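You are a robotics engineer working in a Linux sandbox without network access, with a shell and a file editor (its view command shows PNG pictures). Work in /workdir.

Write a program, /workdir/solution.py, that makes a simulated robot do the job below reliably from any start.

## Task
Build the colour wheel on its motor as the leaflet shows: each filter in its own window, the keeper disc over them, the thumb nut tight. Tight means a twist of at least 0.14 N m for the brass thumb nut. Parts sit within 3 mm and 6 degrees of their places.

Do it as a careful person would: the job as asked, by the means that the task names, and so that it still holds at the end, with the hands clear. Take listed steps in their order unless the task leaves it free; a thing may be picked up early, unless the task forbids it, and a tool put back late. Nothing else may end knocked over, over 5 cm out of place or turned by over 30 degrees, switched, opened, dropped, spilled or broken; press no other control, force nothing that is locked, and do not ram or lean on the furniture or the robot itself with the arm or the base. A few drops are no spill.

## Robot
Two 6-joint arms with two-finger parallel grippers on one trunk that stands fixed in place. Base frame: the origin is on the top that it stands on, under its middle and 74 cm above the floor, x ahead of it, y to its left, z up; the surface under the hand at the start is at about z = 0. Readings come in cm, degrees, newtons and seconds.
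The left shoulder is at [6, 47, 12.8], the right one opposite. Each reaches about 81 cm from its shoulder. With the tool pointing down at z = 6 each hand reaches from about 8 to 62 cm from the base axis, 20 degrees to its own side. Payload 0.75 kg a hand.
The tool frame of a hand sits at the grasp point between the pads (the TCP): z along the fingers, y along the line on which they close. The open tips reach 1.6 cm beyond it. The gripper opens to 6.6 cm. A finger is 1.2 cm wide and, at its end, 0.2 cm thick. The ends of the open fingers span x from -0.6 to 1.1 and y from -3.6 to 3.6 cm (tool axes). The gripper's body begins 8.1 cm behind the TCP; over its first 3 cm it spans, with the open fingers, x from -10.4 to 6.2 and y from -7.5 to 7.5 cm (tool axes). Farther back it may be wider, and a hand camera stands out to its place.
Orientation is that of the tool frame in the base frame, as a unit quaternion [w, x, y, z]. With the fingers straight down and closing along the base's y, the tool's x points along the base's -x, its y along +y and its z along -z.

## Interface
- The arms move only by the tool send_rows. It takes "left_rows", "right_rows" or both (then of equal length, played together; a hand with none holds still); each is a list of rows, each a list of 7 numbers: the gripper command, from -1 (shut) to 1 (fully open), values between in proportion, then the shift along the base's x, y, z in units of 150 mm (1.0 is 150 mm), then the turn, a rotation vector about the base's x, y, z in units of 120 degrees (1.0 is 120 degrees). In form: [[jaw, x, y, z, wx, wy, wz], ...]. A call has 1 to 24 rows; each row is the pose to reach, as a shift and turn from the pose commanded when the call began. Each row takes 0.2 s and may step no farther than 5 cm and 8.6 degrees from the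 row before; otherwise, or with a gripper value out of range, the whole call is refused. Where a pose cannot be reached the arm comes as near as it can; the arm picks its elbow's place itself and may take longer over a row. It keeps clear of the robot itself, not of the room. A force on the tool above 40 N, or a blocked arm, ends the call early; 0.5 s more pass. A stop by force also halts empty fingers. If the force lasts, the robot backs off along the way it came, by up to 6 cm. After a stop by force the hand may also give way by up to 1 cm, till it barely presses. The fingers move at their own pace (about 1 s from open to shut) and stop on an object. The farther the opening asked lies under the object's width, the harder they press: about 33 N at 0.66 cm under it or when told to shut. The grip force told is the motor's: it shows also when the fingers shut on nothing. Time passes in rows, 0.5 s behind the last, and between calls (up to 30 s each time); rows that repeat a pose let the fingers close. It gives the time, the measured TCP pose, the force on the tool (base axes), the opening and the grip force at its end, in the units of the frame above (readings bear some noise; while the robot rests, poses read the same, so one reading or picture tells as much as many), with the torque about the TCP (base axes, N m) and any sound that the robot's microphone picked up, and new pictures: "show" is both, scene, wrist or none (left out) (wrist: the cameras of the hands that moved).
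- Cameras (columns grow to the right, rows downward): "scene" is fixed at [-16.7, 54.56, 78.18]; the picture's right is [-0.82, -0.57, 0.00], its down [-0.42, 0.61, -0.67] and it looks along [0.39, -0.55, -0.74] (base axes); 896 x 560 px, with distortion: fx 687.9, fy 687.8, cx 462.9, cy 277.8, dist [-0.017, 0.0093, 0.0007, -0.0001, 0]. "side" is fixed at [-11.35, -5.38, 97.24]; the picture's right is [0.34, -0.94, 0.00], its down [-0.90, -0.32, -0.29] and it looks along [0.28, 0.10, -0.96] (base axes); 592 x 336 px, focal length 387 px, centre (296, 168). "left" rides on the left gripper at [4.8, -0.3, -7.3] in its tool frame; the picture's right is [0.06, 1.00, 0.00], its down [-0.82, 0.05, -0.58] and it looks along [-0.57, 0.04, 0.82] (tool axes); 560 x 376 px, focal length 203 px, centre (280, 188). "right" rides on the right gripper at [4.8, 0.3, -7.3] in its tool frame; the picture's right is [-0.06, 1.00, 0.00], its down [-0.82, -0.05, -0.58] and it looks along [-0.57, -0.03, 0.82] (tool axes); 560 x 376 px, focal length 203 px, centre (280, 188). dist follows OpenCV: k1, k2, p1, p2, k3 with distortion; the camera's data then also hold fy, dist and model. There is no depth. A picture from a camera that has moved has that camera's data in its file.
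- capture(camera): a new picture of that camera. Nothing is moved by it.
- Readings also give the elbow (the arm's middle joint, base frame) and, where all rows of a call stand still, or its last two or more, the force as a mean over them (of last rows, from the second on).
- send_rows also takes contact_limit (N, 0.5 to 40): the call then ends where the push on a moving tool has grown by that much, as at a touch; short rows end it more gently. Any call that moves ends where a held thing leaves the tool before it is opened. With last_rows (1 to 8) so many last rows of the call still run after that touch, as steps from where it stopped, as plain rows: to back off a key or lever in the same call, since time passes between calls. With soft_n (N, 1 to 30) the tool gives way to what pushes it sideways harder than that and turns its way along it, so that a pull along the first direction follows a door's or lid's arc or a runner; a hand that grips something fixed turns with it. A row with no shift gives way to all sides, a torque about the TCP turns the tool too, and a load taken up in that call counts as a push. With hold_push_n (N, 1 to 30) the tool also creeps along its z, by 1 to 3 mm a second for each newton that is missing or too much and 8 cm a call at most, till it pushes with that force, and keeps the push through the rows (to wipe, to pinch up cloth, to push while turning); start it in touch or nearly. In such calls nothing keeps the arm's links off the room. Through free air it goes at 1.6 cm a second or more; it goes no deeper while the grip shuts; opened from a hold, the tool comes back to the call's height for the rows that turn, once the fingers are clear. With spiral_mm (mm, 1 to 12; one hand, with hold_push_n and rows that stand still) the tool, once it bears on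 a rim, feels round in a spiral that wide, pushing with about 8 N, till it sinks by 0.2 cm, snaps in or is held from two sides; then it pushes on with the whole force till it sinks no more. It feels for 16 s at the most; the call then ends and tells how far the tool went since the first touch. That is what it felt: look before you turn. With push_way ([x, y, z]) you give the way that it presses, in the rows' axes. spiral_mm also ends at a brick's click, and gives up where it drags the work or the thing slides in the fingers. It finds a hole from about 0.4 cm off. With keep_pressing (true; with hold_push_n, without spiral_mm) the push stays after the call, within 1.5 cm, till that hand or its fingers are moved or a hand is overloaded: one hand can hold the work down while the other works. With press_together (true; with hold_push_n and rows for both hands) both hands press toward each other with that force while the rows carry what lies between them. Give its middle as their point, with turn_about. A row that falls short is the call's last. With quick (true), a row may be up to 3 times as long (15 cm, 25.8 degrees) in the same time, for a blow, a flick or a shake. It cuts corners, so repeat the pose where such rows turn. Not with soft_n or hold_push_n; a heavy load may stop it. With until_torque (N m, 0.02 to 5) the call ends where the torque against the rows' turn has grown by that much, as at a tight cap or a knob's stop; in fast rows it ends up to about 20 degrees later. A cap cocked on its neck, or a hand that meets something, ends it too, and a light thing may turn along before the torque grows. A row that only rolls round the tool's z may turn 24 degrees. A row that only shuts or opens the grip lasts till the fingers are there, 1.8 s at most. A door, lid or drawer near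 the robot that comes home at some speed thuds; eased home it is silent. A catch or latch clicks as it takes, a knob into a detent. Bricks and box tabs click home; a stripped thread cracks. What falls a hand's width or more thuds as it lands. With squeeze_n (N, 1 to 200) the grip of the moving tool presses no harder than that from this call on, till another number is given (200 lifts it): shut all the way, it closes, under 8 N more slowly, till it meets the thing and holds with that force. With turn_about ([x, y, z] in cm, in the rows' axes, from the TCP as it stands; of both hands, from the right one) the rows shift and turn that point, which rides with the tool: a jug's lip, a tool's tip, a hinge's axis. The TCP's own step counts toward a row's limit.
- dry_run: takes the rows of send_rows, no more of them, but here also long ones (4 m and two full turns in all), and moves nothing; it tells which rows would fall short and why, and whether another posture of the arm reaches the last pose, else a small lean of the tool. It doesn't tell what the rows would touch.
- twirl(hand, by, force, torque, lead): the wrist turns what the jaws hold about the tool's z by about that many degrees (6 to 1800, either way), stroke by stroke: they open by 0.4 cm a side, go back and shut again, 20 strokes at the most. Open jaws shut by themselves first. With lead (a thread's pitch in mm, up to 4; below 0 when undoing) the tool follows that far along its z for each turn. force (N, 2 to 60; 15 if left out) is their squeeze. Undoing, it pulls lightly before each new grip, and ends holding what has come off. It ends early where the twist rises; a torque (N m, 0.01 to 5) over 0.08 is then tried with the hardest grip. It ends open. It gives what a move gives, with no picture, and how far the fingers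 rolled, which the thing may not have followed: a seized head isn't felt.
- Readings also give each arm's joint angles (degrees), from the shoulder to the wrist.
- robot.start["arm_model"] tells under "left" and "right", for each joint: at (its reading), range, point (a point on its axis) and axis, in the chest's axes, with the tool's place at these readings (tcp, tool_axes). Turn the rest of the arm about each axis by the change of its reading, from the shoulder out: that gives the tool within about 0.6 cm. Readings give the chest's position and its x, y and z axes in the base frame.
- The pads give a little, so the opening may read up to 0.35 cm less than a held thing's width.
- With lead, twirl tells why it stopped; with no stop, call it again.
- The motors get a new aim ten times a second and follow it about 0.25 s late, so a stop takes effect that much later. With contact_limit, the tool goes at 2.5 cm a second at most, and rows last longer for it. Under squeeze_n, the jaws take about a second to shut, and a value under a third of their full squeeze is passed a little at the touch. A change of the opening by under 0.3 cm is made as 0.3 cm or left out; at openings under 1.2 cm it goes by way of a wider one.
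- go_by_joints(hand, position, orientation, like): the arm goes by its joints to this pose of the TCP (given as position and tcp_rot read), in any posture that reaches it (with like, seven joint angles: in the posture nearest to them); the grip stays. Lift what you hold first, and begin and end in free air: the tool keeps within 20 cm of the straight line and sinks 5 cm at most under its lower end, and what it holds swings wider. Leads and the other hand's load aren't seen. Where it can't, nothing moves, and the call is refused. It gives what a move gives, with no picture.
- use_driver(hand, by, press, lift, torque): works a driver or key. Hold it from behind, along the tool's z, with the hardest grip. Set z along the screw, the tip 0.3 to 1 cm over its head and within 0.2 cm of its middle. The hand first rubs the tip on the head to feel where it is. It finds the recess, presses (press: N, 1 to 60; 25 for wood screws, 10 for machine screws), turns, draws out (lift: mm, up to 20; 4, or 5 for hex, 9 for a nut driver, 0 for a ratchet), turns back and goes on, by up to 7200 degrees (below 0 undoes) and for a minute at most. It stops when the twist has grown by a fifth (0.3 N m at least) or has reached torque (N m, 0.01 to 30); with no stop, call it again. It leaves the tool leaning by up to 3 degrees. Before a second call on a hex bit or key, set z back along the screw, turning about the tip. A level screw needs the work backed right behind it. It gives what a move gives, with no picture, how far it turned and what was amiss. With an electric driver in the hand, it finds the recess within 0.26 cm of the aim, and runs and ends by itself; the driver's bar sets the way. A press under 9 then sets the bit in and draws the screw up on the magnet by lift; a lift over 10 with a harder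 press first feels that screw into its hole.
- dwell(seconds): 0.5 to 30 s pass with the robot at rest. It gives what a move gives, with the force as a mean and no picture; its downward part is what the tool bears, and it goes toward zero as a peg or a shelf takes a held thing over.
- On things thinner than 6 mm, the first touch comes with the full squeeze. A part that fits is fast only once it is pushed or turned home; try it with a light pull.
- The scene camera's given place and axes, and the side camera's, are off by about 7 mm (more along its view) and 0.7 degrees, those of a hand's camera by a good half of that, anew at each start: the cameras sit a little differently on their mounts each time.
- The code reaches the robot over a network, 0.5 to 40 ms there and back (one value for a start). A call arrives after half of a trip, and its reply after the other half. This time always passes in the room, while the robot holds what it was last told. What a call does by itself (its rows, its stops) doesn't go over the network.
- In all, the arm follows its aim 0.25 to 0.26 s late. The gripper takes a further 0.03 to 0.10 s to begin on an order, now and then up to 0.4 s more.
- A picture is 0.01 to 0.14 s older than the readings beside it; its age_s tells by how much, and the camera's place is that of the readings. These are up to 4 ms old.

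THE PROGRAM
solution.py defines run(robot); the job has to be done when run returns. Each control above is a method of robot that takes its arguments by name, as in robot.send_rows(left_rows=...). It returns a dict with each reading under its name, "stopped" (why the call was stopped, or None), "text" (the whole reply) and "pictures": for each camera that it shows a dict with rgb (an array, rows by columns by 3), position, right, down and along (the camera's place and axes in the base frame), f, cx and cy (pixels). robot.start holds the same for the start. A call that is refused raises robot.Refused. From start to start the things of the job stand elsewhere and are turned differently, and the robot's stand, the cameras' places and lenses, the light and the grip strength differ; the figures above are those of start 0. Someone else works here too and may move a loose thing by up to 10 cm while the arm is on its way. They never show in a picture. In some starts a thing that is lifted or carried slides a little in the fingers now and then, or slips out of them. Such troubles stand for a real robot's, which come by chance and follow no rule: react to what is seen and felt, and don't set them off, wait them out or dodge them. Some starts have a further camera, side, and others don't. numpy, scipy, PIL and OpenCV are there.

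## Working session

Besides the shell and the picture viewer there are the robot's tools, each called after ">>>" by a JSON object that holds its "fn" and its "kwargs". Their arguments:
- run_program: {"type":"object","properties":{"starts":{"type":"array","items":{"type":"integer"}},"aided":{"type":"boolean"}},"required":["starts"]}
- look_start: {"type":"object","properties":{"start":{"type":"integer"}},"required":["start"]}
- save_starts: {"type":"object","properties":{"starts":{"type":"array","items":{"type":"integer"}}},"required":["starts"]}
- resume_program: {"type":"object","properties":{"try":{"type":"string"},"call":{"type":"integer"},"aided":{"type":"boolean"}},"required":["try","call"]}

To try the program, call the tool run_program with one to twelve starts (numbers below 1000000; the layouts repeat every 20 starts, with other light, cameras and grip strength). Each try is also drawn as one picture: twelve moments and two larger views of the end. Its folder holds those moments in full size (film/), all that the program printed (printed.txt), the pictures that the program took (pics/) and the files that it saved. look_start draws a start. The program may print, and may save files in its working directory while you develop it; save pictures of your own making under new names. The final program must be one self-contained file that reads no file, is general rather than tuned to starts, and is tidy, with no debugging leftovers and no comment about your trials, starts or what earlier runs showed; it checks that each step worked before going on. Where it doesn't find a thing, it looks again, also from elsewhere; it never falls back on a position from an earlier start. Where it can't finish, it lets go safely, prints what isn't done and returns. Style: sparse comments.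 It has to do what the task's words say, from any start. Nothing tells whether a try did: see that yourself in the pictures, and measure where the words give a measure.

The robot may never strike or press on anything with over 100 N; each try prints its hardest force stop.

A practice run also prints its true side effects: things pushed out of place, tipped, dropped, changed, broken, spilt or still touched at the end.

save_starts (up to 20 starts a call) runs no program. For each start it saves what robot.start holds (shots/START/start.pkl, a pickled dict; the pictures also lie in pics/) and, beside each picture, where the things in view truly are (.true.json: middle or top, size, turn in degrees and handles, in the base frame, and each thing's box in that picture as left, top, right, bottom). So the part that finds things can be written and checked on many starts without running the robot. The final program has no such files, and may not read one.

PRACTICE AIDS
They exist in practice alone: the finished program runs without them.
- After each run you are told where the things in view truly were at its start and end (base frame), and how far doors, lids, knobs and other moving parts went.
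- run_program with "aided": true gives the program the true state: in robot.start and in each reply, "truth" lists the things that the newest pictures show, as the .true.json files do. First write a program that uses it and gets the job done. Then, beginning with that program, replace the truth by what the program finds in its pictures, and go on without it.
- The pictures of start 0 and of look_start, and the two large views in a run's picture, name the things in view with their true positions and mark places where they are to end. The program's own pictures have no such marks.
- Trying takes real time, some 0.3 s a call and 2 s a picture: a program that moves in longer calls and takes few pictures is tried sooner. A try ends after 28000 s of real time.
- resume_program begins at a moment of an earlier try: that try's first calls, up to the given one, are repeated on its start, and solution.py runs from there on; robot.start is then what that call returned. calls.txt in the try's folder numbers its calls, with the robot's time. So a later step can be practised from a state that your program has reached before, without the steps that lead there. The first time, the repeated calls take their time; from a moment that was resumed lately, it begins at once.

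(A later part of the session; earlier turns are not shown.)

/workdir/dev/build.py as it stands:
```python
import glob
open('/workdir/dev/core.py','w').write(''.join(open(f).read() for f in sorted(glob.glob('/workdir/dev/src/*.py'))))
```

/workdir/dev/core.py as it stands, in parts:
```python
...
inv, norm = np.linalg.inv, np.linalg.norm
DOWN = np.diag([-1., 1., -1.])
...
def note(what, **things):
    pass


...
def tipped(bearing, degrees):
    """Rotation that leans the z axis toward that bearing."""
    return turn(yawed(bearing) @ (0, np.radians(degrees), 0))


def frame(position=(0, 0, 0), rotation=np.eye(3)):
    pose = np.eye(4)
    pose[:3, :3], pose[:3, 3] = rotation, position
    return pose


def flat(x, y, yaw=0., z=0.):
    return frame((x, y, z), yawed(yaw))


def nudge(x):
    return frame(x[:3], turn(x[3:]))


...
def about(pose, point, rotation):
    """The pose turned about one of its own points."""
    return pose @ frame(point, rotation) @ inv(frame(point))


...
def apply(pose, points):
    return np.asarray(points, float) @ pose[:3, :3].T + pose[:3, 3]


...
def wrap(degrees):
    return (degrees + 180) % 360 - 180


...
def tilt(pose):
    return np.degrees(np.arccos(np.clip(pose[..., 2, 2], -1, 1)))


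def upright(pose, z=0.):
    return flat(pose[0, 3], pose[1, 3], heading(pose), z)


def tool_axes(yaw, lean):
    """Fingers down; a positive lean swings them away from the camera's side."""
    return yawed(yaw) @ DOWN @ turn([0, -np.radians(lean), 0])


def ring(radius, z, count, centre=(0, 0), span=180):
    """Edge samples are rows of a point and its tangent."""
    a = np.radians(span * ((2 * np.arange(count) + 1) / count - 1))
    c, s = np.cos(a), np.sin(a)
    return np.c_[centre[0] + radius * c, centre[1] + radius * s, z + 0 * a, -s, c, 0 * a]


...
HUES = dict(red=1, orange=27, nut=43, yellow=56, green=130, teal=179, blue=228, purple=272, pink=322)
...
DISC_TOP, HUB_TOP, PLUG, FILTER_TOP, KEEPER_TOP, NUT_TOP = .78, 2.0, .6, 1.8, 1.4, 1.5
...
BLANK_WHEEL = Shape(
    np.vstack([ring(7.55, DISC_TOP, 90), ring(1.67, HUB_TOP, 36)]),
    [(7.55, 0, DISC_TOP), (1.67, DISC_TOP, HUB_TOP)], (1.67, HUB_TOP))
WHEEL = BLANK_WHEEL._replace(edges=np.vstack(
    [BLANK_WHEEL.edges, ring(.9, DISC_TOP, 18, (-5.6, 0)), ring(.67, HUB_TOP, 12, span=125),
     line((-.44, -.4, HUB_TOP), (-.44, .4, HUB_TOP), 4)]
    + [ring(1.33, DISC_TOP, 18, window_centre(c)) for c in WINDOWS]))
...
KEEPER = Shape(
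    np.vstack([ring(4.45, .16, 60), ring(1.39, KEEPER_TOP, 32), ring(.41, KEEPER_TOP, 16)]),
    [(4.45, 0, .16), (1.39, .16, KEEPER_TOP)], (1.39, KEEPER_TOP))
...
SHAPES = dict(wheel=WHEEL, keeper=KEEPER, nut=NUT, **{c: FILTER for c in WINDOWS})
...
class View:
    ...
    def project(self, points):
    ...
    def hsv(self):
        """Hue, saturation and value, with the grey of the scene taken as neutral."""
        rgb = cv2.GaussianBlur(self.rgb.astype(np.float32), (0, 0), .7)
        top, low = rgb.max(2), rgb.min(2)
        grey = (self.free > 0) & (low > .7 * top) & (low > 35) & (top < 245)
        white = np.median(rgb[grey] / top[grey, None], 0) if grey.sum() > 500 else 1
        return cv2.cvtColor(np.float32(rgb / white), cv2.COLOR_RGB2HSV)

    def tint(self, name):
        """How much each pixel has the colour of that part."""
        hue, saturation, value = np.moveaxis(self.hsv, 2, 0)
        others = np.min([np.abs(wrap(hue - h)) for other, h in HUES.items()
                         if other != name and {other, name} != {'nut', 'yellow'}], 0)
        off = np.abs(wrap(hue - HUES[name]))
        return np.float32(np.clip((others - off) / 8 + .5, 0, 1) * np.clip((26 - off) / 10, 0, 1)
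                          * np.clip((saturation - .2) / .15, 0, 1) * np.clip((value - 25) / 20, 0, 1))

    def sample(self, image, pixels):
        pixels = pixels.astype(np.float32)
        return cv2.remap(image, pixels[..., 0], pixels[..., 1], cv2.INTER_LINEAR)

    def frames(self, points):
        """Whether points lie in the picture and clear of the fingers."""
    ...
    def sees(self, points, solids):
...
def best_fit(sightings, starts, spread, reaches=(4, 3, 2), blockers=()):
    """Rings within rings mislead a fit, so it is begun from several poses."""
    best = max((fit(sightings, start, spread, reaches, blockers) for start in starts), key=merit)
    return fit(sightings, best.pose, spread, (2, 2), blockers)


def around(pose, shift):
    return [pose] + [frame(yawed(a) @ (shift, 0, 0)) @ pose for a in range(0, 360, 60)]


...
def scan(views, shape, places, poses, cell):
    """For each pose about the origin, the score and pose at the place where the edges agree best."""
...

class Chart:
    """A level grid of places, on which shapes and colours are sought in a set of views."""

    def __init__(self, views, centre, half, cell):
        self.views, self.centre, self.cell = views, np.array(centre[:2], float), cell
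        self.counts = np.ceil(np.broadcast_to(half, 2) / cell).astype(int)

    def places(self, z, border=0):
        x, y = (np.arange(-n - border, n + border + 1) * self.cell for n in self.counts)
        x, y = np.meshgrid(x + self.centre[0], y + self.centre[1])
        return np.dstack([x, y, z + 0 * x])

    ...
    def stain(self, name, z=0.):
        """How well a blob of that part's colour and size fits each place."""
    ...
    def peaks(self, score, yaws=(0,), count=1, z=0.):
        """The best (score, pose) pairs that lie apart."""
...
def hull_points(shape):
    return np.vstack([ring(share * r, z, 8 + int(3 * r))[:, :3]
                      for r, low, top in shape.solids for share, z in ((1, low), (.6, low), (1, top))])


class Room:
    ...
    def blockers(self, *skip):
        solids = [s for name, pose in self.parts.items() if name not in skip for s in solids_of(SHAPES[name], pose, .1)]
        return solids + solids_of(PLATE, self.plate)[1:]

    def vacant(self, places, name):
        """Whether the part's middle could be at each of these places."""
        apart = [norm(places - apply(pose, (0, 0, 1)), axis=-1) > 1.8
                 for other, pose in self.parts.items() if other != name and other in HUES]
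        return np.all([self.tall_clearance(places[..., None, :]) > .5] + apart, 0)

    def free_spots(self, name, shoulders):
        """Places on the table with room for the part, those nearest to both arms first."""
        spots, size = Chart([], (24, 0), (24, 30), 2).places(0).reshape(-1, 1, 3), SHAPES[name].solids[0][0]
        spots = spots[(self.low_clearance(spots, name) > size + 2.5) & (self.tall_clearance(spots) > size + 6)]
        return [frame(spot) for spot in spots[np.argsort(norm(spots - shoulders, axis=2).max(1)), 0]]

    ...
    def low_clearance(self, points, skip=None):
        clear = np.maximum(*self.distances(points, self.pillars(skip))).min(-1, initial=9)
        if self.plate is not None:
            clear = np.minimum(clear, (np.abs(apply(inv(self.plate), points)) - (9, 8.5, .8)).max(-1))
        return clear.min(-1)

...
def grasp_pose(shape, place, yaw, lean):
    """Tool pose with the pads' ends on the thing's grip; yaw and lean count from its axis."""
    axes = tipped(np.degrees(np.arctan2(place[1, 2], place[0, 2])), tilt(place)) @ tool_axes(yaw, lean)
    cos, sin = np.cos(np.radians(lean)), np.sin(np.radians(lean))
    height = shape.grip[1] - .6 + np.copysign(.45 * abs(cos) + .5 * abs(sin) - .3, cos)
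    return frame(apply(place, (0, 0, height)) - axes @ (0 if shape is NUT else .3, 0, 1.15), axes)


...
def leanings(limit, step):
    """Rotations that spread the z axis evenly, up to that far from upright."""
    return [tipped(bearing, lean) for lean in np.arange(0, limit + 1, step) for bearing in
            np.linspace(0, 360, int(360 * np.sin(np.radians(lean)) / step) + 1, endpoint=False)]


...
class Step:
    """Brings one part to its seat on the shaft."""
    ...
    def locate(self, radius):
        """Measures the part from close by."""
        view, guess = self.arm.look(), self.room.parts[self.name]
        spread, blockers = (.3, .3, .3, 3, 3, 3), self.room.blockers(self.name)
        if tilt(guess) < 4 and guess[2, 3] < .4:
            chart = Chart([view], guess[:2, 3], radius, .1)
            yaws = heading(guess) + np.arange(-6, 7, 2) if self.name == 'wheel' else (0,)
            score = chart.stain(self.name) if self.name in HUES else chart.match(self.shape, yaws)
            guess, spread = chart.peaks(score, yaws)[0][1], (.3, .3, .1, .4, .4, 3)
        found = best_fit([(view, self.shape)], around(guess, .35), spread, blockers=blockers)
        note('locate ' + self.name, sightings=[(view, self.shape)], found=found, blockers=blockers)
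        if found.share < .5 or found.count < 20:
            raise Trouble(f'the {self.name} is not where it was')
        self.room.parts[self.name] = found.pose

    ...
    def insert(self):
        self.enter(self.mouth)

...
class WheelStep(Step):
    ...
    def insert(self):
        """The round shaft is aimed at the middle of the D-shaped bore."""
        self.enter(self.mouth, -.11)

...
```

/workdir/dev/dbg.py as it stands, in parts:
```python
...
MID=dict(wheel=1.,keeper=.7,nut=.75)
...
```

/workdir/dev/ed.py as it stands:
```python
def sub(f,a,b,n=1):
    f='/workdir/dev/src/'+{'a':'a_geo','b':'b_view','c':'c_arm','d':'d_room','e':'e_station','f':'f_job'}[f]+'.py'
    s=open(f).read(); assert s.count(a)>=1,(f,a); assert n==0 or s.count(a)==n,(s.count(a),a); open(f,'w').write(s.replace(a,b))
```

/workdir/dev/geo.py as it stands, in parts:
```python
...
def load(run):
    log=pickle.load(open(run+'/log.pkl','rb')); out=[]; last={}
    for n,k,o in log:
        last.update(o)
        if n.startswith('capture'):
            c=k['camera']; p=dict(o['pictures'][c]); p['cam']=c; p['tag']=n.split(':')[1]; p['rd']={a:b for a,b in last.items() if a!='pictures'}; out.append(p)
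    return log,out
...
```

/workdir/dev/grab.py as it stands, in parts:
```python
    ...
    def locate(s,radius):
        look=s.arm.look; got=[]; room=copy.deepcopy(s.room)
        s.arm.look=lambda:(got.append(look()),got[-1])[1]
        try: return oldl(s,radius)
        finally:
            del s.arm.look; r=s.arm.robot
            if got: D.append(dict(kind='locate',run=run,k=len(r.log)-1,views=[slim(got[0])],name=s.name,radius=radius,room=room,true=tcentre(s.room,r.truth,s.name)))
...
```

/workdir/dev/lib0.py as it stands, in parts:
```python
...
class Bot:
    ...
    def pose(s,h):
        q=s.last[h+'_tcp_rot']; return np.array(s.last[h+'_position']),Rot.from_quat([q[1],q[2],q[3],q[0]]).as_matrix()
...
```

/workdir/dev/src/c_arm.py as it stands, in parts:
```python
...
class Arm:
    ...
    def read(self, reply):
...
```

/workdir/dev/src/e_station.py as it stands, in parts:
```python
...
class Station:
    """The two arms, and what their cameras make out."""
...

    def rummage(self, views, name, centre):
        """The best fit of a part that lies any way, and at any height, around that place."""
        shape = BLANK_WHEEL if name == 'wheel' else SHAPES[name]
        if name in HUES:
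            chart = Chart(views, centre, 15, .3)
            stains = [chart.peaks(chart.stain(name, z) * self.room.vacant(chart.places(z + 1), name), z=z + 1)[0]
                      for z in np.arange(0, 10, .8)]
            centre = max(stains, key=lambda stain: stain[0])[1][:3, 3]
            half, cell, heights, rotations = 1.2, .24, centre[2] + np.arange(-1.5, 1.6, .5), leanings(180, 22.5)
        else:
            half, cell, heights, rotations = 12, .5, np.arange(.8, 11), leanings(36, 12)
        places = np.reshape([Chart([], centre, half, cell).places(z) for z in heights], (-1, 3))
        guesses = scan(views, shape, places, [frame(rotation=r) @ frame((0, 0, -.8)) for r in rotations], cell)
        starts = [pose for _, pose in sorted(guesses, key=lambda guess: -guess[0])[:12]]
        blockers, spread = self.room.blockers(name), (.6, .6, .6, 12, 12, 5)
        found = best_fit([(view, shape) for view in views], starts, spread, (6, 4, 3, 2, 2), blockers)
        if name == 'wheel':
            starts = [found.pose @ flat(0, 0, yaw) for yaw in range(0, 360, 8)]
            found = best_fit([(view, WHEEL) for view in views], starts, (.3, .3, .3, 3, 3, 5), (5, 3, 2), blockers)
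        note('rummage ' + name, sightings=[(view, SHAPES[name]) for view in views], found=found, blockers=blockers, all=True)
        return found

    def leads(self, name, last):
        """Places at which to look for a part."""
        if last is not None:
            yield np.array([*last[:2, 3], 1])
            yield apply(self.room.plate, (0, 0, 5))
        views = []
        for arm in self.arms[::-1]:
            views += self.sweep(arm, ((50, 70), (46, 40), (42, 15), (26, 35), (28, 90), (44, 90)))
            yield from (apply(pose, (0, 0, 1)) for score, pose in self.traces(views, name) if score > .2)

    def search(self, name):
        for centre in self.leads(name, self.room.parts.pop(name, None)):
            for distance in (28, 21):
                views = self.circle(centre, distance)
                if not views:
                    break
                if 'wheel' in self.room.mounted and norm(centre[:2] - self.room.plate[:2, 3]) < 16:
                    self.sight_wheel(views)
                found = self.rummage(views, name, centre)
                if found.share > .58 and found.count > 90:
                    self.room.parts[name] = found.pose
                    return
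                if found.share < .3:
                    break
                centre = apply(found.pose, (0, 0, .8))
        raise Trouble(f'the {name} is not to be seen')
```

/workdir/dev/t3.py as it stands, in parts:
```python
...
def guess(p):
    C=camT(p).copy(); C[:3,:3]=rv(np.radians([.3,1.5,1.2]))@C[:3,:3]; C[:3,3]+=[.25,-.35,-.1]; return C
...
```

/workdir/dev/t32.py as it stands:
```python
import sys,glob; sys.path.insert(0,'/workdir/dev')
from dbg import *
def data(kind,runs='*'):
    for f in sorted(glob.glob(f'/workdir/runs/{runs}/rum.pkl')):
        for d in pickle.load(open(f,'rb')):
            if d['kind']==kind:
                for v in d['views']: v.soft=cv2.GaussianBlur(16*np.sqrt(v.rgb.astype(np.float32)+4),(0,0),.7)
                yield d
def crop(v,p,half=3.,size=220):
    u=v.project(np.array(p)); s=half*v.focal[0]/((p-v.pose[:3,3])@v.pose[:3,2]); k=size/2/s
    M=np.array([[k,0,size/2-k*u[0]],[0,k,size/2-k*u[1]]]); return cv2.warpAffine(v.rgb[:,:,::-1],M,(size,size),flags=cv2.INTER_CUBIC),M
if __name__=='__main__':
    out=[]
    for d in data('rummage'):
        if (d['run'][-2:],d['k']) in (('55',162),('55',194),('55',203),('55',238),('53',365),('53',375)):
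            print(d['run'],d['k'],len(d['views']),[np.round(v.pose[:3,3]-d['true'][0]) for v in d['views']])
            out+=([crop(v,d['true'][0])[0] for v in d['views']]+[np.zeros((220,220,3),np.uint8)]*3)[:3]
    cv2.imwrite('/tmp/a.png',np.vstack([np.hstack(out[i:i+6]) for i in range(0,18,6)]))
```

View /tmp/a.png

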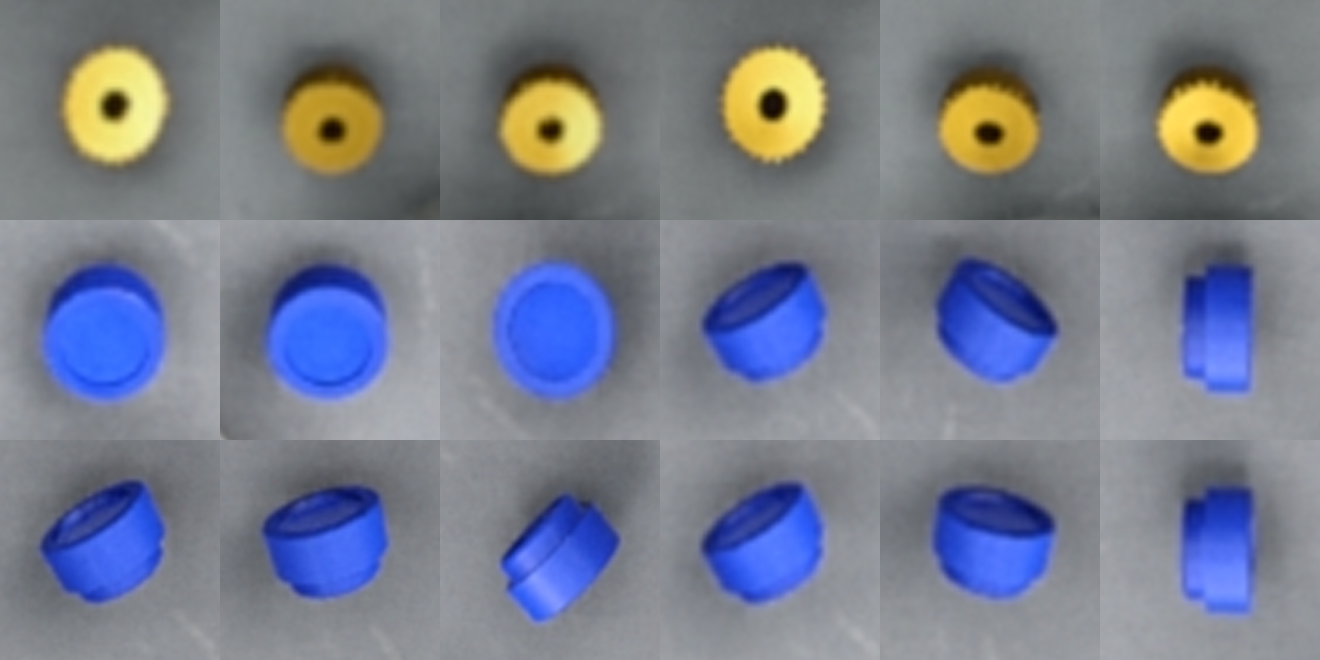

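```bash
cd /workdir; python - <<'E'
import sys; sys.path.insert(0,'/workdir/dev')
from ed import sub
sub('b','''class Chart:
''','''class Blob:
    """The patch of a part's colour around a point, as several views have it."""

    COMPASS = ring(1, 0, 60)[:, :2].T

    def __init__(self, views, name, centre, blockers):
        self.rims = [np.vstack([ring(r, z, 24)[:, :3] for z in ends]) for r, *ends in SHAPES[name].solids]
        self.spans, tints = [], []
        for view in views:
            points = centre + np.mgrid[-3:3.1:.2, -3:3.1:.2].reshape(2, -1).T @ view.pose[:3, :2].T
            pixels, usable = view.project(points), view.frames(points) & view.sees(points, blockers)
            self.spans.append((view, pixels[usable] @ self.COMPASS))
            tints.append(view.sample(view.tint(name), pixels[None])[0, usable])
        self.tint = np.concatenate(tints)

    def shadow(self, pose):
        """How much the part in that pose would cover each sample."""
        outside = [np.min([(spans - (view.project(apply(pose, rim)) @ self.COMPASS).max(0)).max(1)
                           for rim in self.rims], 0) for view, spans in self.spans]
        return np.clip(.6 - np.concatenate(outside) / 2.5, 0, 1)

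    def overlap(self, pose):
        shadow = self.shadow(pose)
        return np.minimum(shadow, self.tint).sum() / max(np.maximum(shadow, self.tint).sum(), 150)

    def fit(self, pose):
        def misses(x):
            return np.r_[self.shadow(pose @ nudge(x)) - self.tint, x]

        return pose @ nudge(least_squares(misses, np.zeros(6), max_nfev=12, xtol=1e-2, ftol=1e-3).x)


class Chart:
''')
E
python dev/build.py; cat > dev/t33.py <<'E'
import sys; sys.path.insert(0,'/workdir/dev')
from t32 import *
seen={}
for d in data('rummage'):
    name,room,views=d['name'],d['room'],d['views']
    if name not in HUES: continue
    key=d['run'],norm(d['centre'][:2]-d['true'][0][:2])<12; seen[key]=seen.get(key,0)+1
    if seen[key]>7: continue
    t=time.process_time(); shape=SHAPES[name]; sightings=[(v,shape) for v in views]
    chart = Chart(views, d['centre'], 15, .3)
    stains = [chart.peaks(chart.stain(name, z) * room.vacant(chart.places(z + 1), name), z=z + 1)[0] for z in np.arange(0, 10, .8)]
    sc,c=max(stains, key=lambda stain: stain[0]); c=c[:3,3]; blockers=room.blockers(name)
    blob=Blob(views,name,c,blockers)
    starts=[frame(c,r)@frame((0,0,-1)) for r in leanings(180,20)]
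    starts=[starts[0],starts[-1]]+sorted(starts,key=blob.overlap)[-6:]
    out=[]
    for s in starts:
        p=blob.fit(s); f=fit(sightings,p,(.1,.1,.1,3,3,3),(2,2),blockers); h=apply(f.pose,hull_points(shape))
        out.append((blob.overlap(p),blob.overlap(f.pose),f.share,tilt(p),tilt(f.pose),min(h[:,2].min(),room.low_clearance(h,name)),norm(apply(f.pose,(0,0,MID.get(name,.9)))-d['true'][0])))
    print(d['run'][-2:],d['k'],name,len(views),'near' if key[1] else 'far','true tilt',d['true'][1],'stain %.2f'%sc,c-d['true'][0],'%.1fs'%(time.process_time()-t))
    last=[]
    for o in sorted(out,key=lambda o:-o[0]):
        if all(abs(o[4]-l)>15 or abs(o[0]-m)>.04 for l,m in last) and len(last)<3 and (key[1] or not last): print('     iou %.2f %.2f share %.2f tilt %3.0f %3.0f gap %5.2f err %.2f'%o); last.append((o[4],o[0]))
E
python dev/t33.py
```

```text
45 210 red 3 near true tilt 0 stain 0.90 [-0.03  0.01  1.  ] 1.9s
     iou 0.85 0.84 share 0.46 tilt  37  35 gap -0.65 err 0.48
     iou 0.85 0.84 share 0.54 tilt 168 166 gap  0.01 err 0.96
     iou 0.84 0.82 share 0.76 tilt   9   2 gap -0.43 err 0.23
46 286 orange 3 near true tilt 0 stain 0.85 [-0.    0.29  0.1 ] 2.1s
     iou 0.82 0.82 share 0.77 tilt   7   3 gap -0.04 err 0.10
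     iou 0.82 0.82 share 0.66 tilt 173 176 gap  0.54 err 0.64
53 365 nut 3 near true tilt 0 stain 0.97 [-0.01  0.05  0.2 ] 1.9s
     iou 0.91 0.89 share 0.41 tilt 147 149 gap  0.10 err 0.58
     iou 0.90 0.87 share 0.55 tilt  17  12 gap  0.12 err 0.26
53 375 nut 3 near true tilt 0 stain 0.96 [-0.07  0.1   0.2 ] 2.1s
     iou 0.91 0.90 share 0.35 tilt 143 146 gap -0.00 err 0.52
     iou 0.90 0.87 share 0.59 tilt  17   8 gap  0.17 err 0.26
     iou 0.89 0.88 share 0.48 tilt 161 163 gap  0.30 err 0.58
53 385 nut 3 far true tilt 0 stain 0.60 [27.74  9.96  7.4 ] 2.2s
     iou 0.54 0.54 share 0.34 tilt  32  33 gap -0.89 err 30.83
53 392 nut 3 far true tilt 0 stain 0.81 [28.49 10.13  7.4 ] 2.2s
     iou 0.71 0.70 share 0.29 tilt  20  17 gap -0.81 err 30.93
53 414 nut 3 near true tilt 0 stain 0.98 [-0.13  0.27  0.2 ] 2.0s
     iou 0.90 0.90 share 0.44 tilt 143 144 gap  0.01 err 0.56
     iou 0.90 0.87 share 0.55 tilt  21  15 gap  0.03 err 0.24
     iou 0.89 0.88 share 0.46 tilt 163 163 gap  0.28 err 0.58
53 424 nut 3 near true tilt 0 stain 0.95 [-0.09  0.12  0.2 ] 2.1s
     iou 0.91 0.89 share 0.42 tilt 136 134 gap -0.15 err 0.46
     iou 0.90 0.89 share 0.36 tilt 155 153 gap  0.09 err 0.55
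     iou 0.89 0.87 share 0.56 tilt  15   7 gap  0.20 err 0.26
53 432 nut 3 far true tilt 0 stain 0.76 [28.67 10.67  6.6 ] 1.9s
     iou 0.76 0.75 share 0.36 tilt  57  54 gap -0.95 err 31.00
53 439 nut 3 far true tilt 0 stain 0.79 [28.63 10.42  7.4 ] 2.1s
     iou 0.71 0.71 share 0.30 tilt 156 159 gap -0.67 err 30.96
53 461 nut 3 near true tilt 0 stain 0.97 [-0.03  0.07  0.2 ] 1.9s
     iou 0.90 0.89 share 0.41 tilt 148 152 gap  0.05 err 0.52
     iou 0.89 0.86 share 0.61 tilt  16  10 gap  0.10 err 0.21
53 471 nut 3 near true tilt 0 stain 0.95 [-0.07  0.1   0.2 ] 2.0s
     iou 0.91 0.89 share 0.38 tilt 139 143 gap  0.02 err 0.57
     iou 0.90 0.89 share 0.37 tilt 157 159 gap  0.20 err 0.56
     iou 0.89 0.87 share 0.60 tilt  15   8 gap  0.23 err 0.31
53 493 nut 3 near true tilt 0 stain 0.97 [-0.13  0.27  0.2 ] 1.9s
     iou 0.91 0.90 share 0.42 tilt 143 144 gap  0.07 err 0.62
     iou 0.89 0.87 share 0.45 tilt 162 162 gap  0.33 err 0.63
     iou 0.89 0.86 share 0.60 tilt  17  11 gap  0.17 err 0.29
53 535 nut 3 far true tilt 0 stain 0.59 [27.74  9.96  7.4 ] 2.0s
     iou 0.54 0.54 share 0.36 tilt  31  33 gap -0.96 err 30.83
53 542 nut 3 far true tilt 0 stain 0.78 [28.42 10.37  7.4 ] 2.1s
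     iou 0.71 0.70 share 0.34 tilt 155 158 gap -0.55 err 30.91
53 617 nut 3 far true tilt 0 stain 0.59 [27.74  9.96  7.4 ] 2.1s
     iou 0.55 0.54 share 0.36 tilt 149 146 gap -0.82 err 30.91
54 287 pink 3 near true tilt 0 stain 0.51 [ 0.21 -0.11  0.1 ] 1.8s
     iou 0.58 0.57 share 0.69 tilt   3   3 gap -0.01 err 0.22
     iou 0.58 0.56 share 0.60 tilt 176 177 gap  0.61 err 0.70
     iou 0.58 0.55 share 0.45 tilt 131 131 gap -0.45 err 0.52
55 162 blue 3 near true tilt 0 stain 0.98 [-0.04  0.2   0.1 ] 2.0s
     iou 0.92 0.91 share 0.78 tilt  13   5 gap -0.05 err 0.18
     iou 0.92 0.91 share 0.80 tilt 172 180 gap  0.63 err 0.66
55 194 blue 3 near true tilt 90 stain 0.89 [ 0.12  0.12 -0.6 ] 2.3s
     iou 0.93 0.91 share 0.70 tilt  87  91 gap  0.21 err 0.28
     iou 0.88 0.86 share 0.46 tilt  93  88 gap -0.17 err 0.30
     iou 0.81 0.79 share 0.46 tilt  19  20 gap -0.30 err 0.66
55 203 blue 3 near true tilt 90 stain 0.91 [-0.18  0.07 -0.6 ] 2.5s
     iou 0.94 0.93 share 0.73 tilt  89  90 gap  0.06 err 0.17
     iou 0.88 0.87 share 0.39 tilt  89  89 gap -0.06 err 0.28
     iou 0.88 0.86 share 0.40 tilt 129 126 gap -0.15 err 0.07
55 210 blue 3 far true tilt 90 stain 0.56 [3.89 1.86 4.2 ] 1.6s
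     iou 0.89 0.89 share 0.33 tilt  76  77 gap  4.27 err 5.40
55 217 blue 3 near true tilt 90 stain 0.90 [-0.17  0.03 -0.6 ] 2.5s
     iou 0.93 0.92 share 0.72 tilt  87  90 gap  0.09 err 0.18
     iou 0.88 0.87 share 0.40 tilt  96  93 gap -0.15 err 0.29
     iou 0.80 0.79 share 0.47 tilt  17  18 gap -0.33 err 0.72
55 238 blue 3 near true tilt 90 stain 0.90 [ 0.08  0.04 -0.6 ] 2.4s
     iou 0.93 0.92 share 0.69 tilt  87  91 gap  0.20 err 0.28
     iou 0.88 0.86 share 0.43 tilt  92  88 gap -0.10 err 0.28
     iou 0.80 0.78 share 0.38 tilt 160 168 gap  0.60 err 0.49
55 247 blue 3 near true tilt 90 stain 0.91 [-0.09  0.13 -0.6 ] 2.4s
     iou 0.94 0.93 share 0.74 tilt  89  90 gap  0.06 err 0.17
     iou 0.88 0.87 share 0.42 tilt  89  89 gap -0.17 err 0.31
     iou 0.87 0.86 share 0.37 tilt 104 107 gap -0.47 err 0.53
55 256 blue 3 near true tilt 90 stain 0.90 [-0.12  0.14 -0.6 ] 2.5s
     iou 0.87 0.87 share 0.36 tilt 102 103 gap -0.28 err 0.40
     iou 0.82 0.80 share 0.41 tilt  30  27 gap -0.12 err 0.47
     iou 0.81 0.80 share 0.46 tilt   9  11 gap -0.06 err 0.66
```

```bash
cd /workdir; cat > dev/t34.py <<'E'
import sys; sys.path.insert(0,'/workdir/dev')
from t32 import *
out=[]
for d in data('rummage','025_start54'):
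    for v in d['views']:
        c,M=crop(v,d['true'][0]); t=cv2.warpAffine(v.tint('pink'),M,(220,220)); out+=[c,np.uint8(255*np.dstack([t]*3))]
        u=v.project(apply(frame(d['true'][0]),ring(.8,.9,6)[:,:3])); print(v.sample(v.hsv,u[None])[0].T)
cv2.imwrite('/tmp/a.png',np.hstack(out))
E
python dev/t34.py; for c in red green blue yellow purple orange teal pink nut keeper wheel; do echo -n "$c: "; for r in runs/02[35]_start*; do grep -m1 "seek $c" $r/notes.txt | sed -E 's/.*scores=\[ *([^ ]*) +([^ ]*) .*/\1\/\2/' | tr '\n' ' ' | sed 's/0\././g'; done; echo; done
```

```text
[[311.1  310.58 308.64 308.38 310.45 309.28]
 [  0.29   0.29   0.26   0.27   0.28   0.28]
 [256.25 256.54 255.61 255.81 255.87 255.41]]
[[312.44 309.99 296.92 297.92 308.97 312.69]
 [  0.3    0.28   0.19   0.2    0.28   0.31]
 [257.05 257.3  259.47 257.28 257.41 256.1 ]]
[[256.18 257.46 313.3  315.12 267.45 263.91]
 [  0.04   0.04   0.24   0.24   0.05   0.05]
 [265.07 265.34 253.08 256.38 263.63 264.57]]
red: .49/.38 .66/.43 .61/.37 .67/.52 .64/.46 .68/.47 .67/.45 .68/.42 .64/.41 .63/.39 .55/.32 .7/.44 .58/.49 .66/.49 
green: .62/.4 .66/.48 .63/.45 .68/.47 .7/.45 .57/.24 .67/.45 .63/.4 .65/.48 .66/.38 .65/.44 .66/.47 .69/.4 .68/.48 
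blue: .66/.47 .66/.47 .65/.47 .64/.31 .66/.4 .65/.38 .65/.39 .68/.53 .66/.4 .62/.38 .69/.46 .62/.44 .65/.38 .66/.45 
yellow: .65/.48 .69/.51 .65/.53 .68/.51 .53/.37 .68/.46 .63/.48 .64/.44 .64/.4 .63/.42 .63/.46 .63/.43 .55/.47 .65/.47 
purple: .67/.43 .65/.39 .65/.43 .66/.43 .68/.48 .68/.48 .67/.41 .65/.45 .64/.41 .66/.41 .64/.41 .67/.4 .68/.44 .67/.41 
orange: .58/.34 .65/.38 .65/.41 .65/.42 .56/.35 .66/.44 .65/.46 .69/.48 .56/.37 .63/.43 .64/.37 .63/.47 .56/.39 .63/.42 
teal: .64/.38 .71/.49 .64/.39 .65/.48 .7/.44 .65/.4 .6/.39 .64/.4 .7/.48 .71/.51 .67/.42 .62/.48 .52/.52 .54/.31 
pink: .5/.34 .54/.33 .6/.34 .58/.37 .49/.33 .6/.37 .55/.32 .6/.37 .35/.25 .6/.38 .49/.29 .55/.35 .49/.27 .59/.28 
nut: .61/.32 .56/.34 .56/.32 .6/.3 .62/.23 .54/.31 .53/.29 .57/.31 .49/.27 .59/.29 .56/.28 .6/.27 .56/.21 .56/.31 
keeper: .61/.33 .65/.29 .59/.34 .51/.34 .54/.36 .56/.35 .5/.32 .52/.31 .47/.31 .54/.36 .57/.34 .57/.33 .68/.36 .66/.38 
wheel: .63/.24 .74/.15 .66/.16 .61/.16 .71/.23 .68/.23 .71/.25 .7/.22 .66/.15 .66/.13 .69/.13 .65/.14 .56/.13 .72/.15 
```

View /tmp/a.png

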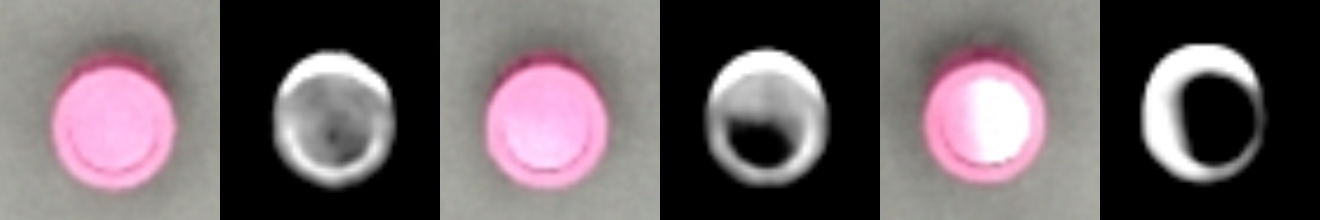

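```bash
cd /workdir; python - <<'E'
import sys; sys.path.insert(0,'/workdir/dev')
from ed import sub
sub('b','''        return cv2.cvtColor(np.float32(rgb / white), cv2.COLOR_RGB2HSV)
''','''        return cv2.cvtColor(np.float32(np.minimum(rgb / white, 255)), cv2.COLOR_RGB2HSV)
''')
sub('b','''        off = np.abs(wrap(hue - HUES[name]))
        return np.float32(np.clip((others - off) / 8 + .5, 0, 1) * np.clip((26 - off) / 10, 0, 1)
                          * np.clip((saturation - .2) / .15, 0, 1) * np.clip((value - 25) / 20, 0, 1))
''','''        off, pale = np.abs(wrap(hue - HUES[name])), np.interp(value, (235, 250), (.2, .12))
        return np.float32(np.clip((others - off) / 8 + .5, 0, 1) * np.clip((26 - off) / 10, 0, 1)
                          * np.clip((saturation / pale - 1) / .75, 0, 1) * np.clip((value - 25) / 20, 0, 1))
''')
sub('b','''            pixels, usable = view.project(points), view.frames(points) & view.sees(points, blockers)
''','''            pixels = view.project(points)
            glare = view.sample(view.rgb, pixels[None])[0].min(1) > 215
            usable = view.frames(points) & view.sees(points, blockers) & ~glare
''')
sub('a','''def tool_axes(''','''def squared(pose):
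    """A small part turned about its middle till it stands, lies on its side or is upside down."""
    return frame(apply(pose, (0, 0, 1)), tipped(leaning(pose), 90 * round(tilt(pose) / 90))) @ frame((0, 0, -1))


def tool_axes(''')
sub('a','''def upright(''','''def leaning(pose):
    """The bearing toward which the z axis leans."""
    return np.degrees(np.arctan2(pose[1, 2], pose[0, 2]))


def upright(''')
sub('d','tipped(np.degrees(np.arctan2(place[1, 2], place[0, 2])), tilt(place))','tipped(leaning(place), tilt(place))')
sub('d','''        apart = [norm(places - apply(pose, (0, 0, 1)), axis=-1) > 1.8
''','''        apart = [norm((places - apply(pose, (0, 0, 1))) * (1, 1, .4), axis=-1) > 1.8
''')
sub('d','''    def free_spots(''','''    def unrest(self, name, pose):
        """How far the part would hover, or lie sunk into the table or deeper than a window."""
        points = apply(pose, hull_points(SHAPES[name]))
        table, things = points[:, 2].min(), self.low_clearance(points, name)
        return max(min(table, things), -table, -things - PLUG)

    def free_spots(''')
s=open('/workdir/dev/src/e_station.py').read()
a=s.index('    def rummage('); b=s.index('    def leads(')
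s=s[:a]+'''    def rummage_small(self, views, name, centre):
        """Whether a coloured part shows around that place, lying any way and at any height, and its best fit."""
        room, chart = self.room, Chart(views, centre, 15, .3)
        stains = [chart.peaks(chart.stain(name, z) * room.vacant(chart.places(z + 1), name), z=z + 1)[0]
                  for z in np.arange(0, 10, .8)]
        middle = max(stains, key=lambda stain: stain[0])[1]
        sightings, blockers = [(view, SHAPES[name]) for view in views], room.blockers(name)
        blob = Blob(views, name, middle[:3, 3], blockers)
        guesses = [middle @ frame(rotation=rotation) @ frame((0, 0, -1)) for rotation in leanings(180, 20)]
        guesses = guesses[:1] + sorted(guesses, key=blob.overlap)[-4:]
        guesses = [blob.fit(about(guess, (0, 0, 1.1), flip)) for guess in guesses for flip in (np.eye(3), DOWN)]
        guesses += [squared(guess) for guess in guesses]
        fits = [fit(sightings, guess, (.15, .15, .15, 2, 2, 2), (3, 2, 2), blockers) for guess in guesses]
        found = max(fits, key=lambda f: blob.overlap(f.pose) + .6 * f.share - .3 * room.unrest(name, f.pose))
        note('rummage ' + name, sightings=sightings, found=found, blockers=blockers, all=True, overlap=blob.overlap(found.pose), unrest=room.unrest(name, found.pose))
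        return blob.overlap(found.pose) > .6 and found.share > .45 and found.count > 60, found

    def rummage_disc(self, views, name, centre):
        """The same for the wheel or the keeper, which may lean on something."""
        shape, blockers = BLANK_WHEEL if name == 'wheel' else KEEPER, self.room.blockers(name)
        places = np.reshape([Chart([], centre, 12, .5).places(z) for z in np.arange(.8, 11)], (-1, 3))
        guesses = scan(views, shape, places, [frame(rotation=r) @ frame((0, 0, -.8)) for r in leanings(36, 12)], .5)
        starts = [pose for _, pose in sorted(guesses, key=lambda guess: -guess[0])[:12]]
        found = best_fit([(view, shape) for view in views], starts, (.6, .6, .6, 12, 12, 5), (6, 4, 3, 2, 2), blockers)
        if name == 'wheel':
            starts = [found.pose @ flat(0, 0, yaw) for yaw in range(0, 360, 8)]
            found = best_fit([(view, WHEEL) for view in views], starts, (.3, .3, .3, 3, 3, 5), (5, 3, 2), blockers)
        note('rummage ' + name, sightings=[(view, SHAPES[name]) for view in views], found=found, blockers=blockers, all=True)
        return found.share > .55 and found.count > 70, found

'''+s[b:]
open('/workdir/dev/src/e_station.py','w').write(s)
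sub('e','''                found = self.rummage(views, name, centre)
                if found.share > .58 and found.count > 90:
''','''                sure, found = (self.rummage_small if name in HUES else self.rummage_disc)(views, name, centre)
                if sure:
''')
sub('f','''        spread, blockers = (.3, .3, .3, 3, 3, 3), self.room.blockers(self.name)
        if tilt(guess) < 4 and guess[2, 3] < .4:
            chart = Chart([view], guess[:2, 3], radius, .1)
''','''        starts, spread, blockers = around(guess, .35), (.3, .3, .3, 3, 3, 3), self.room.blockers(self.name)
        if tilt(guess) < 6 and guess[2, 3] < .4:
            chart = Chart([view], guess[:2, 3], radius, .1)
''')
sub('f','''            guess, spread = chart.peaks(score, yaws)[0][1], (.3, .3, .1, .4, .4, 3)
        found = best_fit([(view, self.shape)], around(guess, .35), spread, blockers=blockers)
''','''            starts = around(chart.peaks(score, yaws)[0][1], .35) + around(upright(guess), .35)
            spread = .3, .3, .1, .4, .4, 3
        found = best_fit([(view, self.shape)], starts, spread, blockers=blockers)
''')
E
python dev/build.py; cat > dev/t33.py <<'E'
import sys; sys.path.insert(0,'/workdir/dev')
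from t32 import *
class R: start=pickle.load(open('/workdir/shots/0/start.pkl','rb'))
st=Station(R()); last={}
def nt(what,found=None,**k): last.update(k,found=found)
core.note=nt; seen={}
for d in data('rummage',sys.argv[1] if len(sys.argv)>1 else '*'):
    name,st.room,views=d['name'],d['room'],d['views']
    key=d['run'],name,d['true'][1],norm(d['centre'][:2]-d['true'][0][:2])<12; seen[key]=seen.get(key,0)+1
    if seen[key]>12: continue
    t=time.process_time(); last.clear()
    sure,f=(st.rummage_small if name in HUES else st.rummage_disc)(views,name,d['centre'])
    print(d['run'],d['k'],name,len(views),'near' if key[3] else 'far ','SURE' if sure else 'no  ','iou %.2f unrest %.2f'%(last.get('overlap',0),last.get('unrest',0)),f'sh {f.share:.2f} n {f.count} tilt {tilt(f.pose):.0f}/{d["true"][1]} err',apply(f.pose,(0,0,MID.get(name,.9)))-d['true'][0],'%.1fs'%(time.process_time()-t))
E
cat > dev/t35.py <<'E'
import sys; sys.path.insert(0,'/workdir/dev')
from t32 import *
class R: start=pickle.load(open('/workdir/shots/0/start.pkl','rb'))
st=Station(R()); last={}
def nt(what,found=None,**k): last.update(k,found=found)
core.note=nt; E=[]
for d in data('locate',sys.argv[1] if len(sys.argv)>1 else '*'):
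    name,st.room=d['name'],d['room']; s=Step(st,name)
    class A: look=staticmethod(lambda:d['views'][0])
    s.arm=A; ok=True
    try: s.locate(d['radius'])
    except Trouble: ok=False
    f=last['found']; e=apply(f.pose,(0,0,MID.get(name,.9)))-d['true'][0]; E.append(f.share)
    if not ok or f.share<.6 or norm(e)>.45: print(d['run'],d['k'],name,d['radius'],ok,f'sh {f.share:.2f} n {f.count} tilt {tilt(f.pose):.0f}/{d["true"][1]}',e)
print(len(E),np.percentile(E,[5,50]))
E
(python dev/t35.py > /tmp/t35.txt 2>&1 &); python dev/t33.py; cat /tmp/t35.txt
```

```text
023_start45 210 red 3 near SURE iou 0.86 unrest -0.16 sh 0.81 n 269 tilt 2/0 err [-0.05 -0.02  0.19] 3.0s
023_start46 286 orange 3 near SURE iou 0.90 unrest 0.04 sh 0.79 n 269 tilt 3/0 err [0.05 0.08 0.02] 3.2s
023_start49 85 wheel 3 near SURE iou 0.00 unrest 0.00 sh 0.65 n 589 tilt 0/0 err [-0.03  0.02 -0.05] 14.3s
025_start53 365 nut 3 near SURE iou 0.86 unrest 0.04 sh 0.59 n 157 tilt 16/0 err [0.04 0.09 0.23] 2.7s
025_start53 375 nut 3 near SURE iou 0.87 unrest 0.09 sh 0.61 n 162 tilt 12/0 err [0.01 0.11 0.24] 2.5s
025_start53 385 nut 3 far  no   iou 0.00 unrest 0.95 sh 1.00 n 3 tilt 90/0 err [29.64  9.27  3.59] 1.5s
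025_start53 392 nut 3 far  no   iou 0.65 unrest -0.26 sh 0.39 n 127 tilt 150/0 err [28.23  9.88  6.73] 3.6s
025_start53 414 nut 3 near SURE iou 0.86 unrest 0.07 sh 0.60 n 160 tilt 12/0 err [-0.04  0.02  0.21] 2.8s
025_start53 424 nut 3 near SURE iou 0.84 unrest 0.10 sh 0.55 n 139 tilt 4/0 err [-0.08  0.1   0.11] 2.9s
025_start53 432 nut 3 far  no   iou 0.50 unrest 9.00 sh 0.46 n 97 tilt 118/0 err [47.94  6.98 10.27] 1.7s
025_start53 439 nut 3 far  no   iou 0.00 unrest 1.68 sh 1.00 n 7 tilt 176/0 err [29.01  8.84  3.  ] 1.4s
025_start53 461 nut 3 near SURE iou 0.87 unrest 0.03 sh 0.59 n 155 tilt 14/0 err [0.05 0.12 0.19] 2.4s
025_start53 471 nut 3 near SURE iou 0.87 unrest 0.18 sh 0.60 n 160 tilt 10/0 err [0.02 0.08 0.29] 2.5s
025_start53 493 nut 3 near SURE iou 0.86 unrest 0.13 sh 0.59 n 160 tilt 12/0 err [-0.   -0.02  0.27] 2.5s
025_start53 503 nut 3 near SURE iou 0.87 unrest 0.19 sh 0.61 n 162 tilt 8/0 err [-0.02  0.05  0.27] 2.7s
025_start53 516 nut 3 near SURE iou 0.87 unrest 0.05 sh 0.61 n 160 tilt 12/0 err [0.02 0.13 0.19] 2.6s
025_start53 526 nut 3 near SURE iou 0.84 unrest 0.06 sh 0.56 n 142 tilt 4/0 err [-0.09  0.12  0.08] 2.9s
025_start53 535 nut 3 far  no   iou 0.59 unrest -0.26 sh 0.36 n 105 tilt 180/0 err [28.47  9.9   6.17] 2.9s
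025_start53 542 nut 3 far  no   iou 0.00 unrest 1.79 sh 1.00 n 8 tilt 1/0 err [29.11  8.92  1.37] 1.4s
025_start53 564 nut 3 near SURE iou 0.87 unrest 0.11 sh 0.59 n 158 tilt 12/0 err [-0.05 -0.02  0.24] 2.5s
025_start53 581 nut 3 near SURE iou 0.86 unrest 0.09 sh 0.57 n 150 tilt 14/0 err [0.03 0.08 0.25] 2.7s
025_start53 617 nut 3 far  no   iou 0.58 unrest -0.27 sh 0.37 n 107 tilt 179/0 err [28.38  9.85  6.17] 3.0s
025_start53 624 nut 3 far  no   iou 0.00 unrest 1.84 sh 1.00 n 8 tilt 1/0 err [29.08  8.96  1.37] 1.5s
025_start53 664 nut 3 far  no   iou 0.47 unrest 9.00 sh 0.49 n 110 tilt 38/0 err [47.89  6.87 10.11] 1.8s
025_start53 671 nut 3 far  no   iou 0.68 unrest -0.23 sh 0.33 n 95 tilt 179/0 err [28.55  9.91  6.35] 2.9s
025_start53 761 nut 3 far  no   iou 0.60 unrest -0.27 sh 0.36 n 105 tilt 179/0 err [28.38  9.83  6.16] 2.8s
025_start53 768 nut 3 far  no   iou 0.00 unrest 1.87 sh 1.00 n 9 tilt 1/0 err [29.19  9.27  1.36] 1.5s
025_start54 287 pink 3 near SURE iou 0.87 unrest 0.01 sh 0.70 n 233 tilt 3/0 err [ 0.2  -0.06  0.07] 3.0s
025_start55 162 blue 3 near SURE iou 0.91 unrest 0.00 sh 0.81 n 261 tilt 2/0 err [-0.05  0.16  0.03] 2.7s
025_start55 194 blue 3 near SURE iou 0.91 unrest 0.17 sh 0.70 n 284 tilt 91/90 err [0.07 0.2  0.18] 3.0s
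025_start55 203 blue 3 near SURE iou 0.93 unrest 0.04 sh 0.76 n 286 tilt 90/90 err [0.03 0.16 0.04] 3.1s
025_start55 210 blue 3 far  no   iou 0.84 unrest 2.54 sh 0.35 n 34 tilt 17/90 err [1.92 0.59 2.15] 1.9s
025_start55 217 blue 3 near SURE iou 0.92 unrest 0.08 sh 0.73 n 276 tilt 90/90 err [0.05 0.16 0.08] 3.2s
025_start55 238 blue 3 near SURE iou 0.92 unrest 0.19 sh 0.70 n 282 tilt 91/90 err [0.05 0.21 0.2 ] 3.1s
025_start55 247 blue 3 near SURE iou 0.93 unrest 0.01 sh 0.74 n 276 tilt 90/90 err [0.01 0.17 0.01] 3.1s
025_start55 256 blue 3 near SURE iou 0.92 unrest 0.02 sh 0.70 n 263 tilt 90/90 err [0.05 0.15 0.02] 3.1s
025_start55 265 blue 3 near SURE iou 0.93 unrest 0.02 sh 0.74 n 275 tilt 90/90 err [0.03 0.16 0.02] 2.9s
025_start55 275 blue 3 near SURE iou 0.91 unrest 0.04 sh 0.75 n 282 tilt 90/90 err [0.05 0.16 0.04] 2.9s
025_start55 284 blue 3 near SURE iou 0.94 unrest 0.07 sh 0.69 n 257 tilt 90/90 err [0.04 0.19 0.07] 3.1s
025_start55 303 blue 3 near SURE iou 0.90 unrest 0.01 sh 0.73 n 273 tilt 90/90 err [ 0.03  0.14 -0.02] 2.9s
025_start55 312 blue 3 near SURE iou 0.94 unrest 0.09 sh 0.73 n 274 tilt 90/90 err [0.05 0.18 0.08] 3.0s
025_start55 322 blue 3 near SURE iou 0.91 unrest 0.06 sh 0.76 n 284 tilt 90/90 err [0.03 0.15 0.06] 2.8s
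023_start46 278 orange 2 False sh 0.00 n 0 tilt 0/0 [-2.3  -9.21 -0.  ]
023_start49 460 nut 2 True sh 0.59 n 49 tilt 0/0 [-0.06 -0.05 -0.03]
025_start53 349 nut 2 True sh 0.68 n 61 tilt 0/0 [-0.31  0.35 -0.16]
025_start53 351 nut 1 True sh 0.71 n 68 tilt 0/0 [-0.4   0.37 -0.06]
025_start53 505 nut 2 False sh 0.41 n 43 tilt 177/0 [-0.53  0.51  0.13]
025_start53 566 nut 2 True sh 0.69 n 62 tilt 1/0 [-0.33  0.4  -0.2 ]
025_start53 568 nut 1 True sh 0.65 n 61 tilt 0/0 [-0.37  0.36 -0.11]
025_start53 583 nut 2 True sh 0.68 n 60 tilt 1/0 [-0.31  0.38 -0.17]
025_start53 585 nut 1 True sh 0.63 n 59 tilt 0/0 [-0.37  0.4  -0.13]
025_start53 727 nut 2 True sh 0.62 n 55 tilt 0/0 [-0.3   0.33 -0.14]
025_start53 729 nut 1 True sh 0.67 n 63 tilt 0/0 [-0.37  0.38 -0.09]
025_start54 426 nut 2 True sh 0.54 n 45 tilt 0/0 [ 0.11 -0.06 -0.04]
025_start55 168 blue 2 True sh 0.61 n 64 tilt 178/0 [-0.03  0.17  0.68]
025_start55 170 blue 1 True sh 0.62 n 65 tilt 178/0 [-0.07  0.15  0.68]
178 [0.65 0.89]
```

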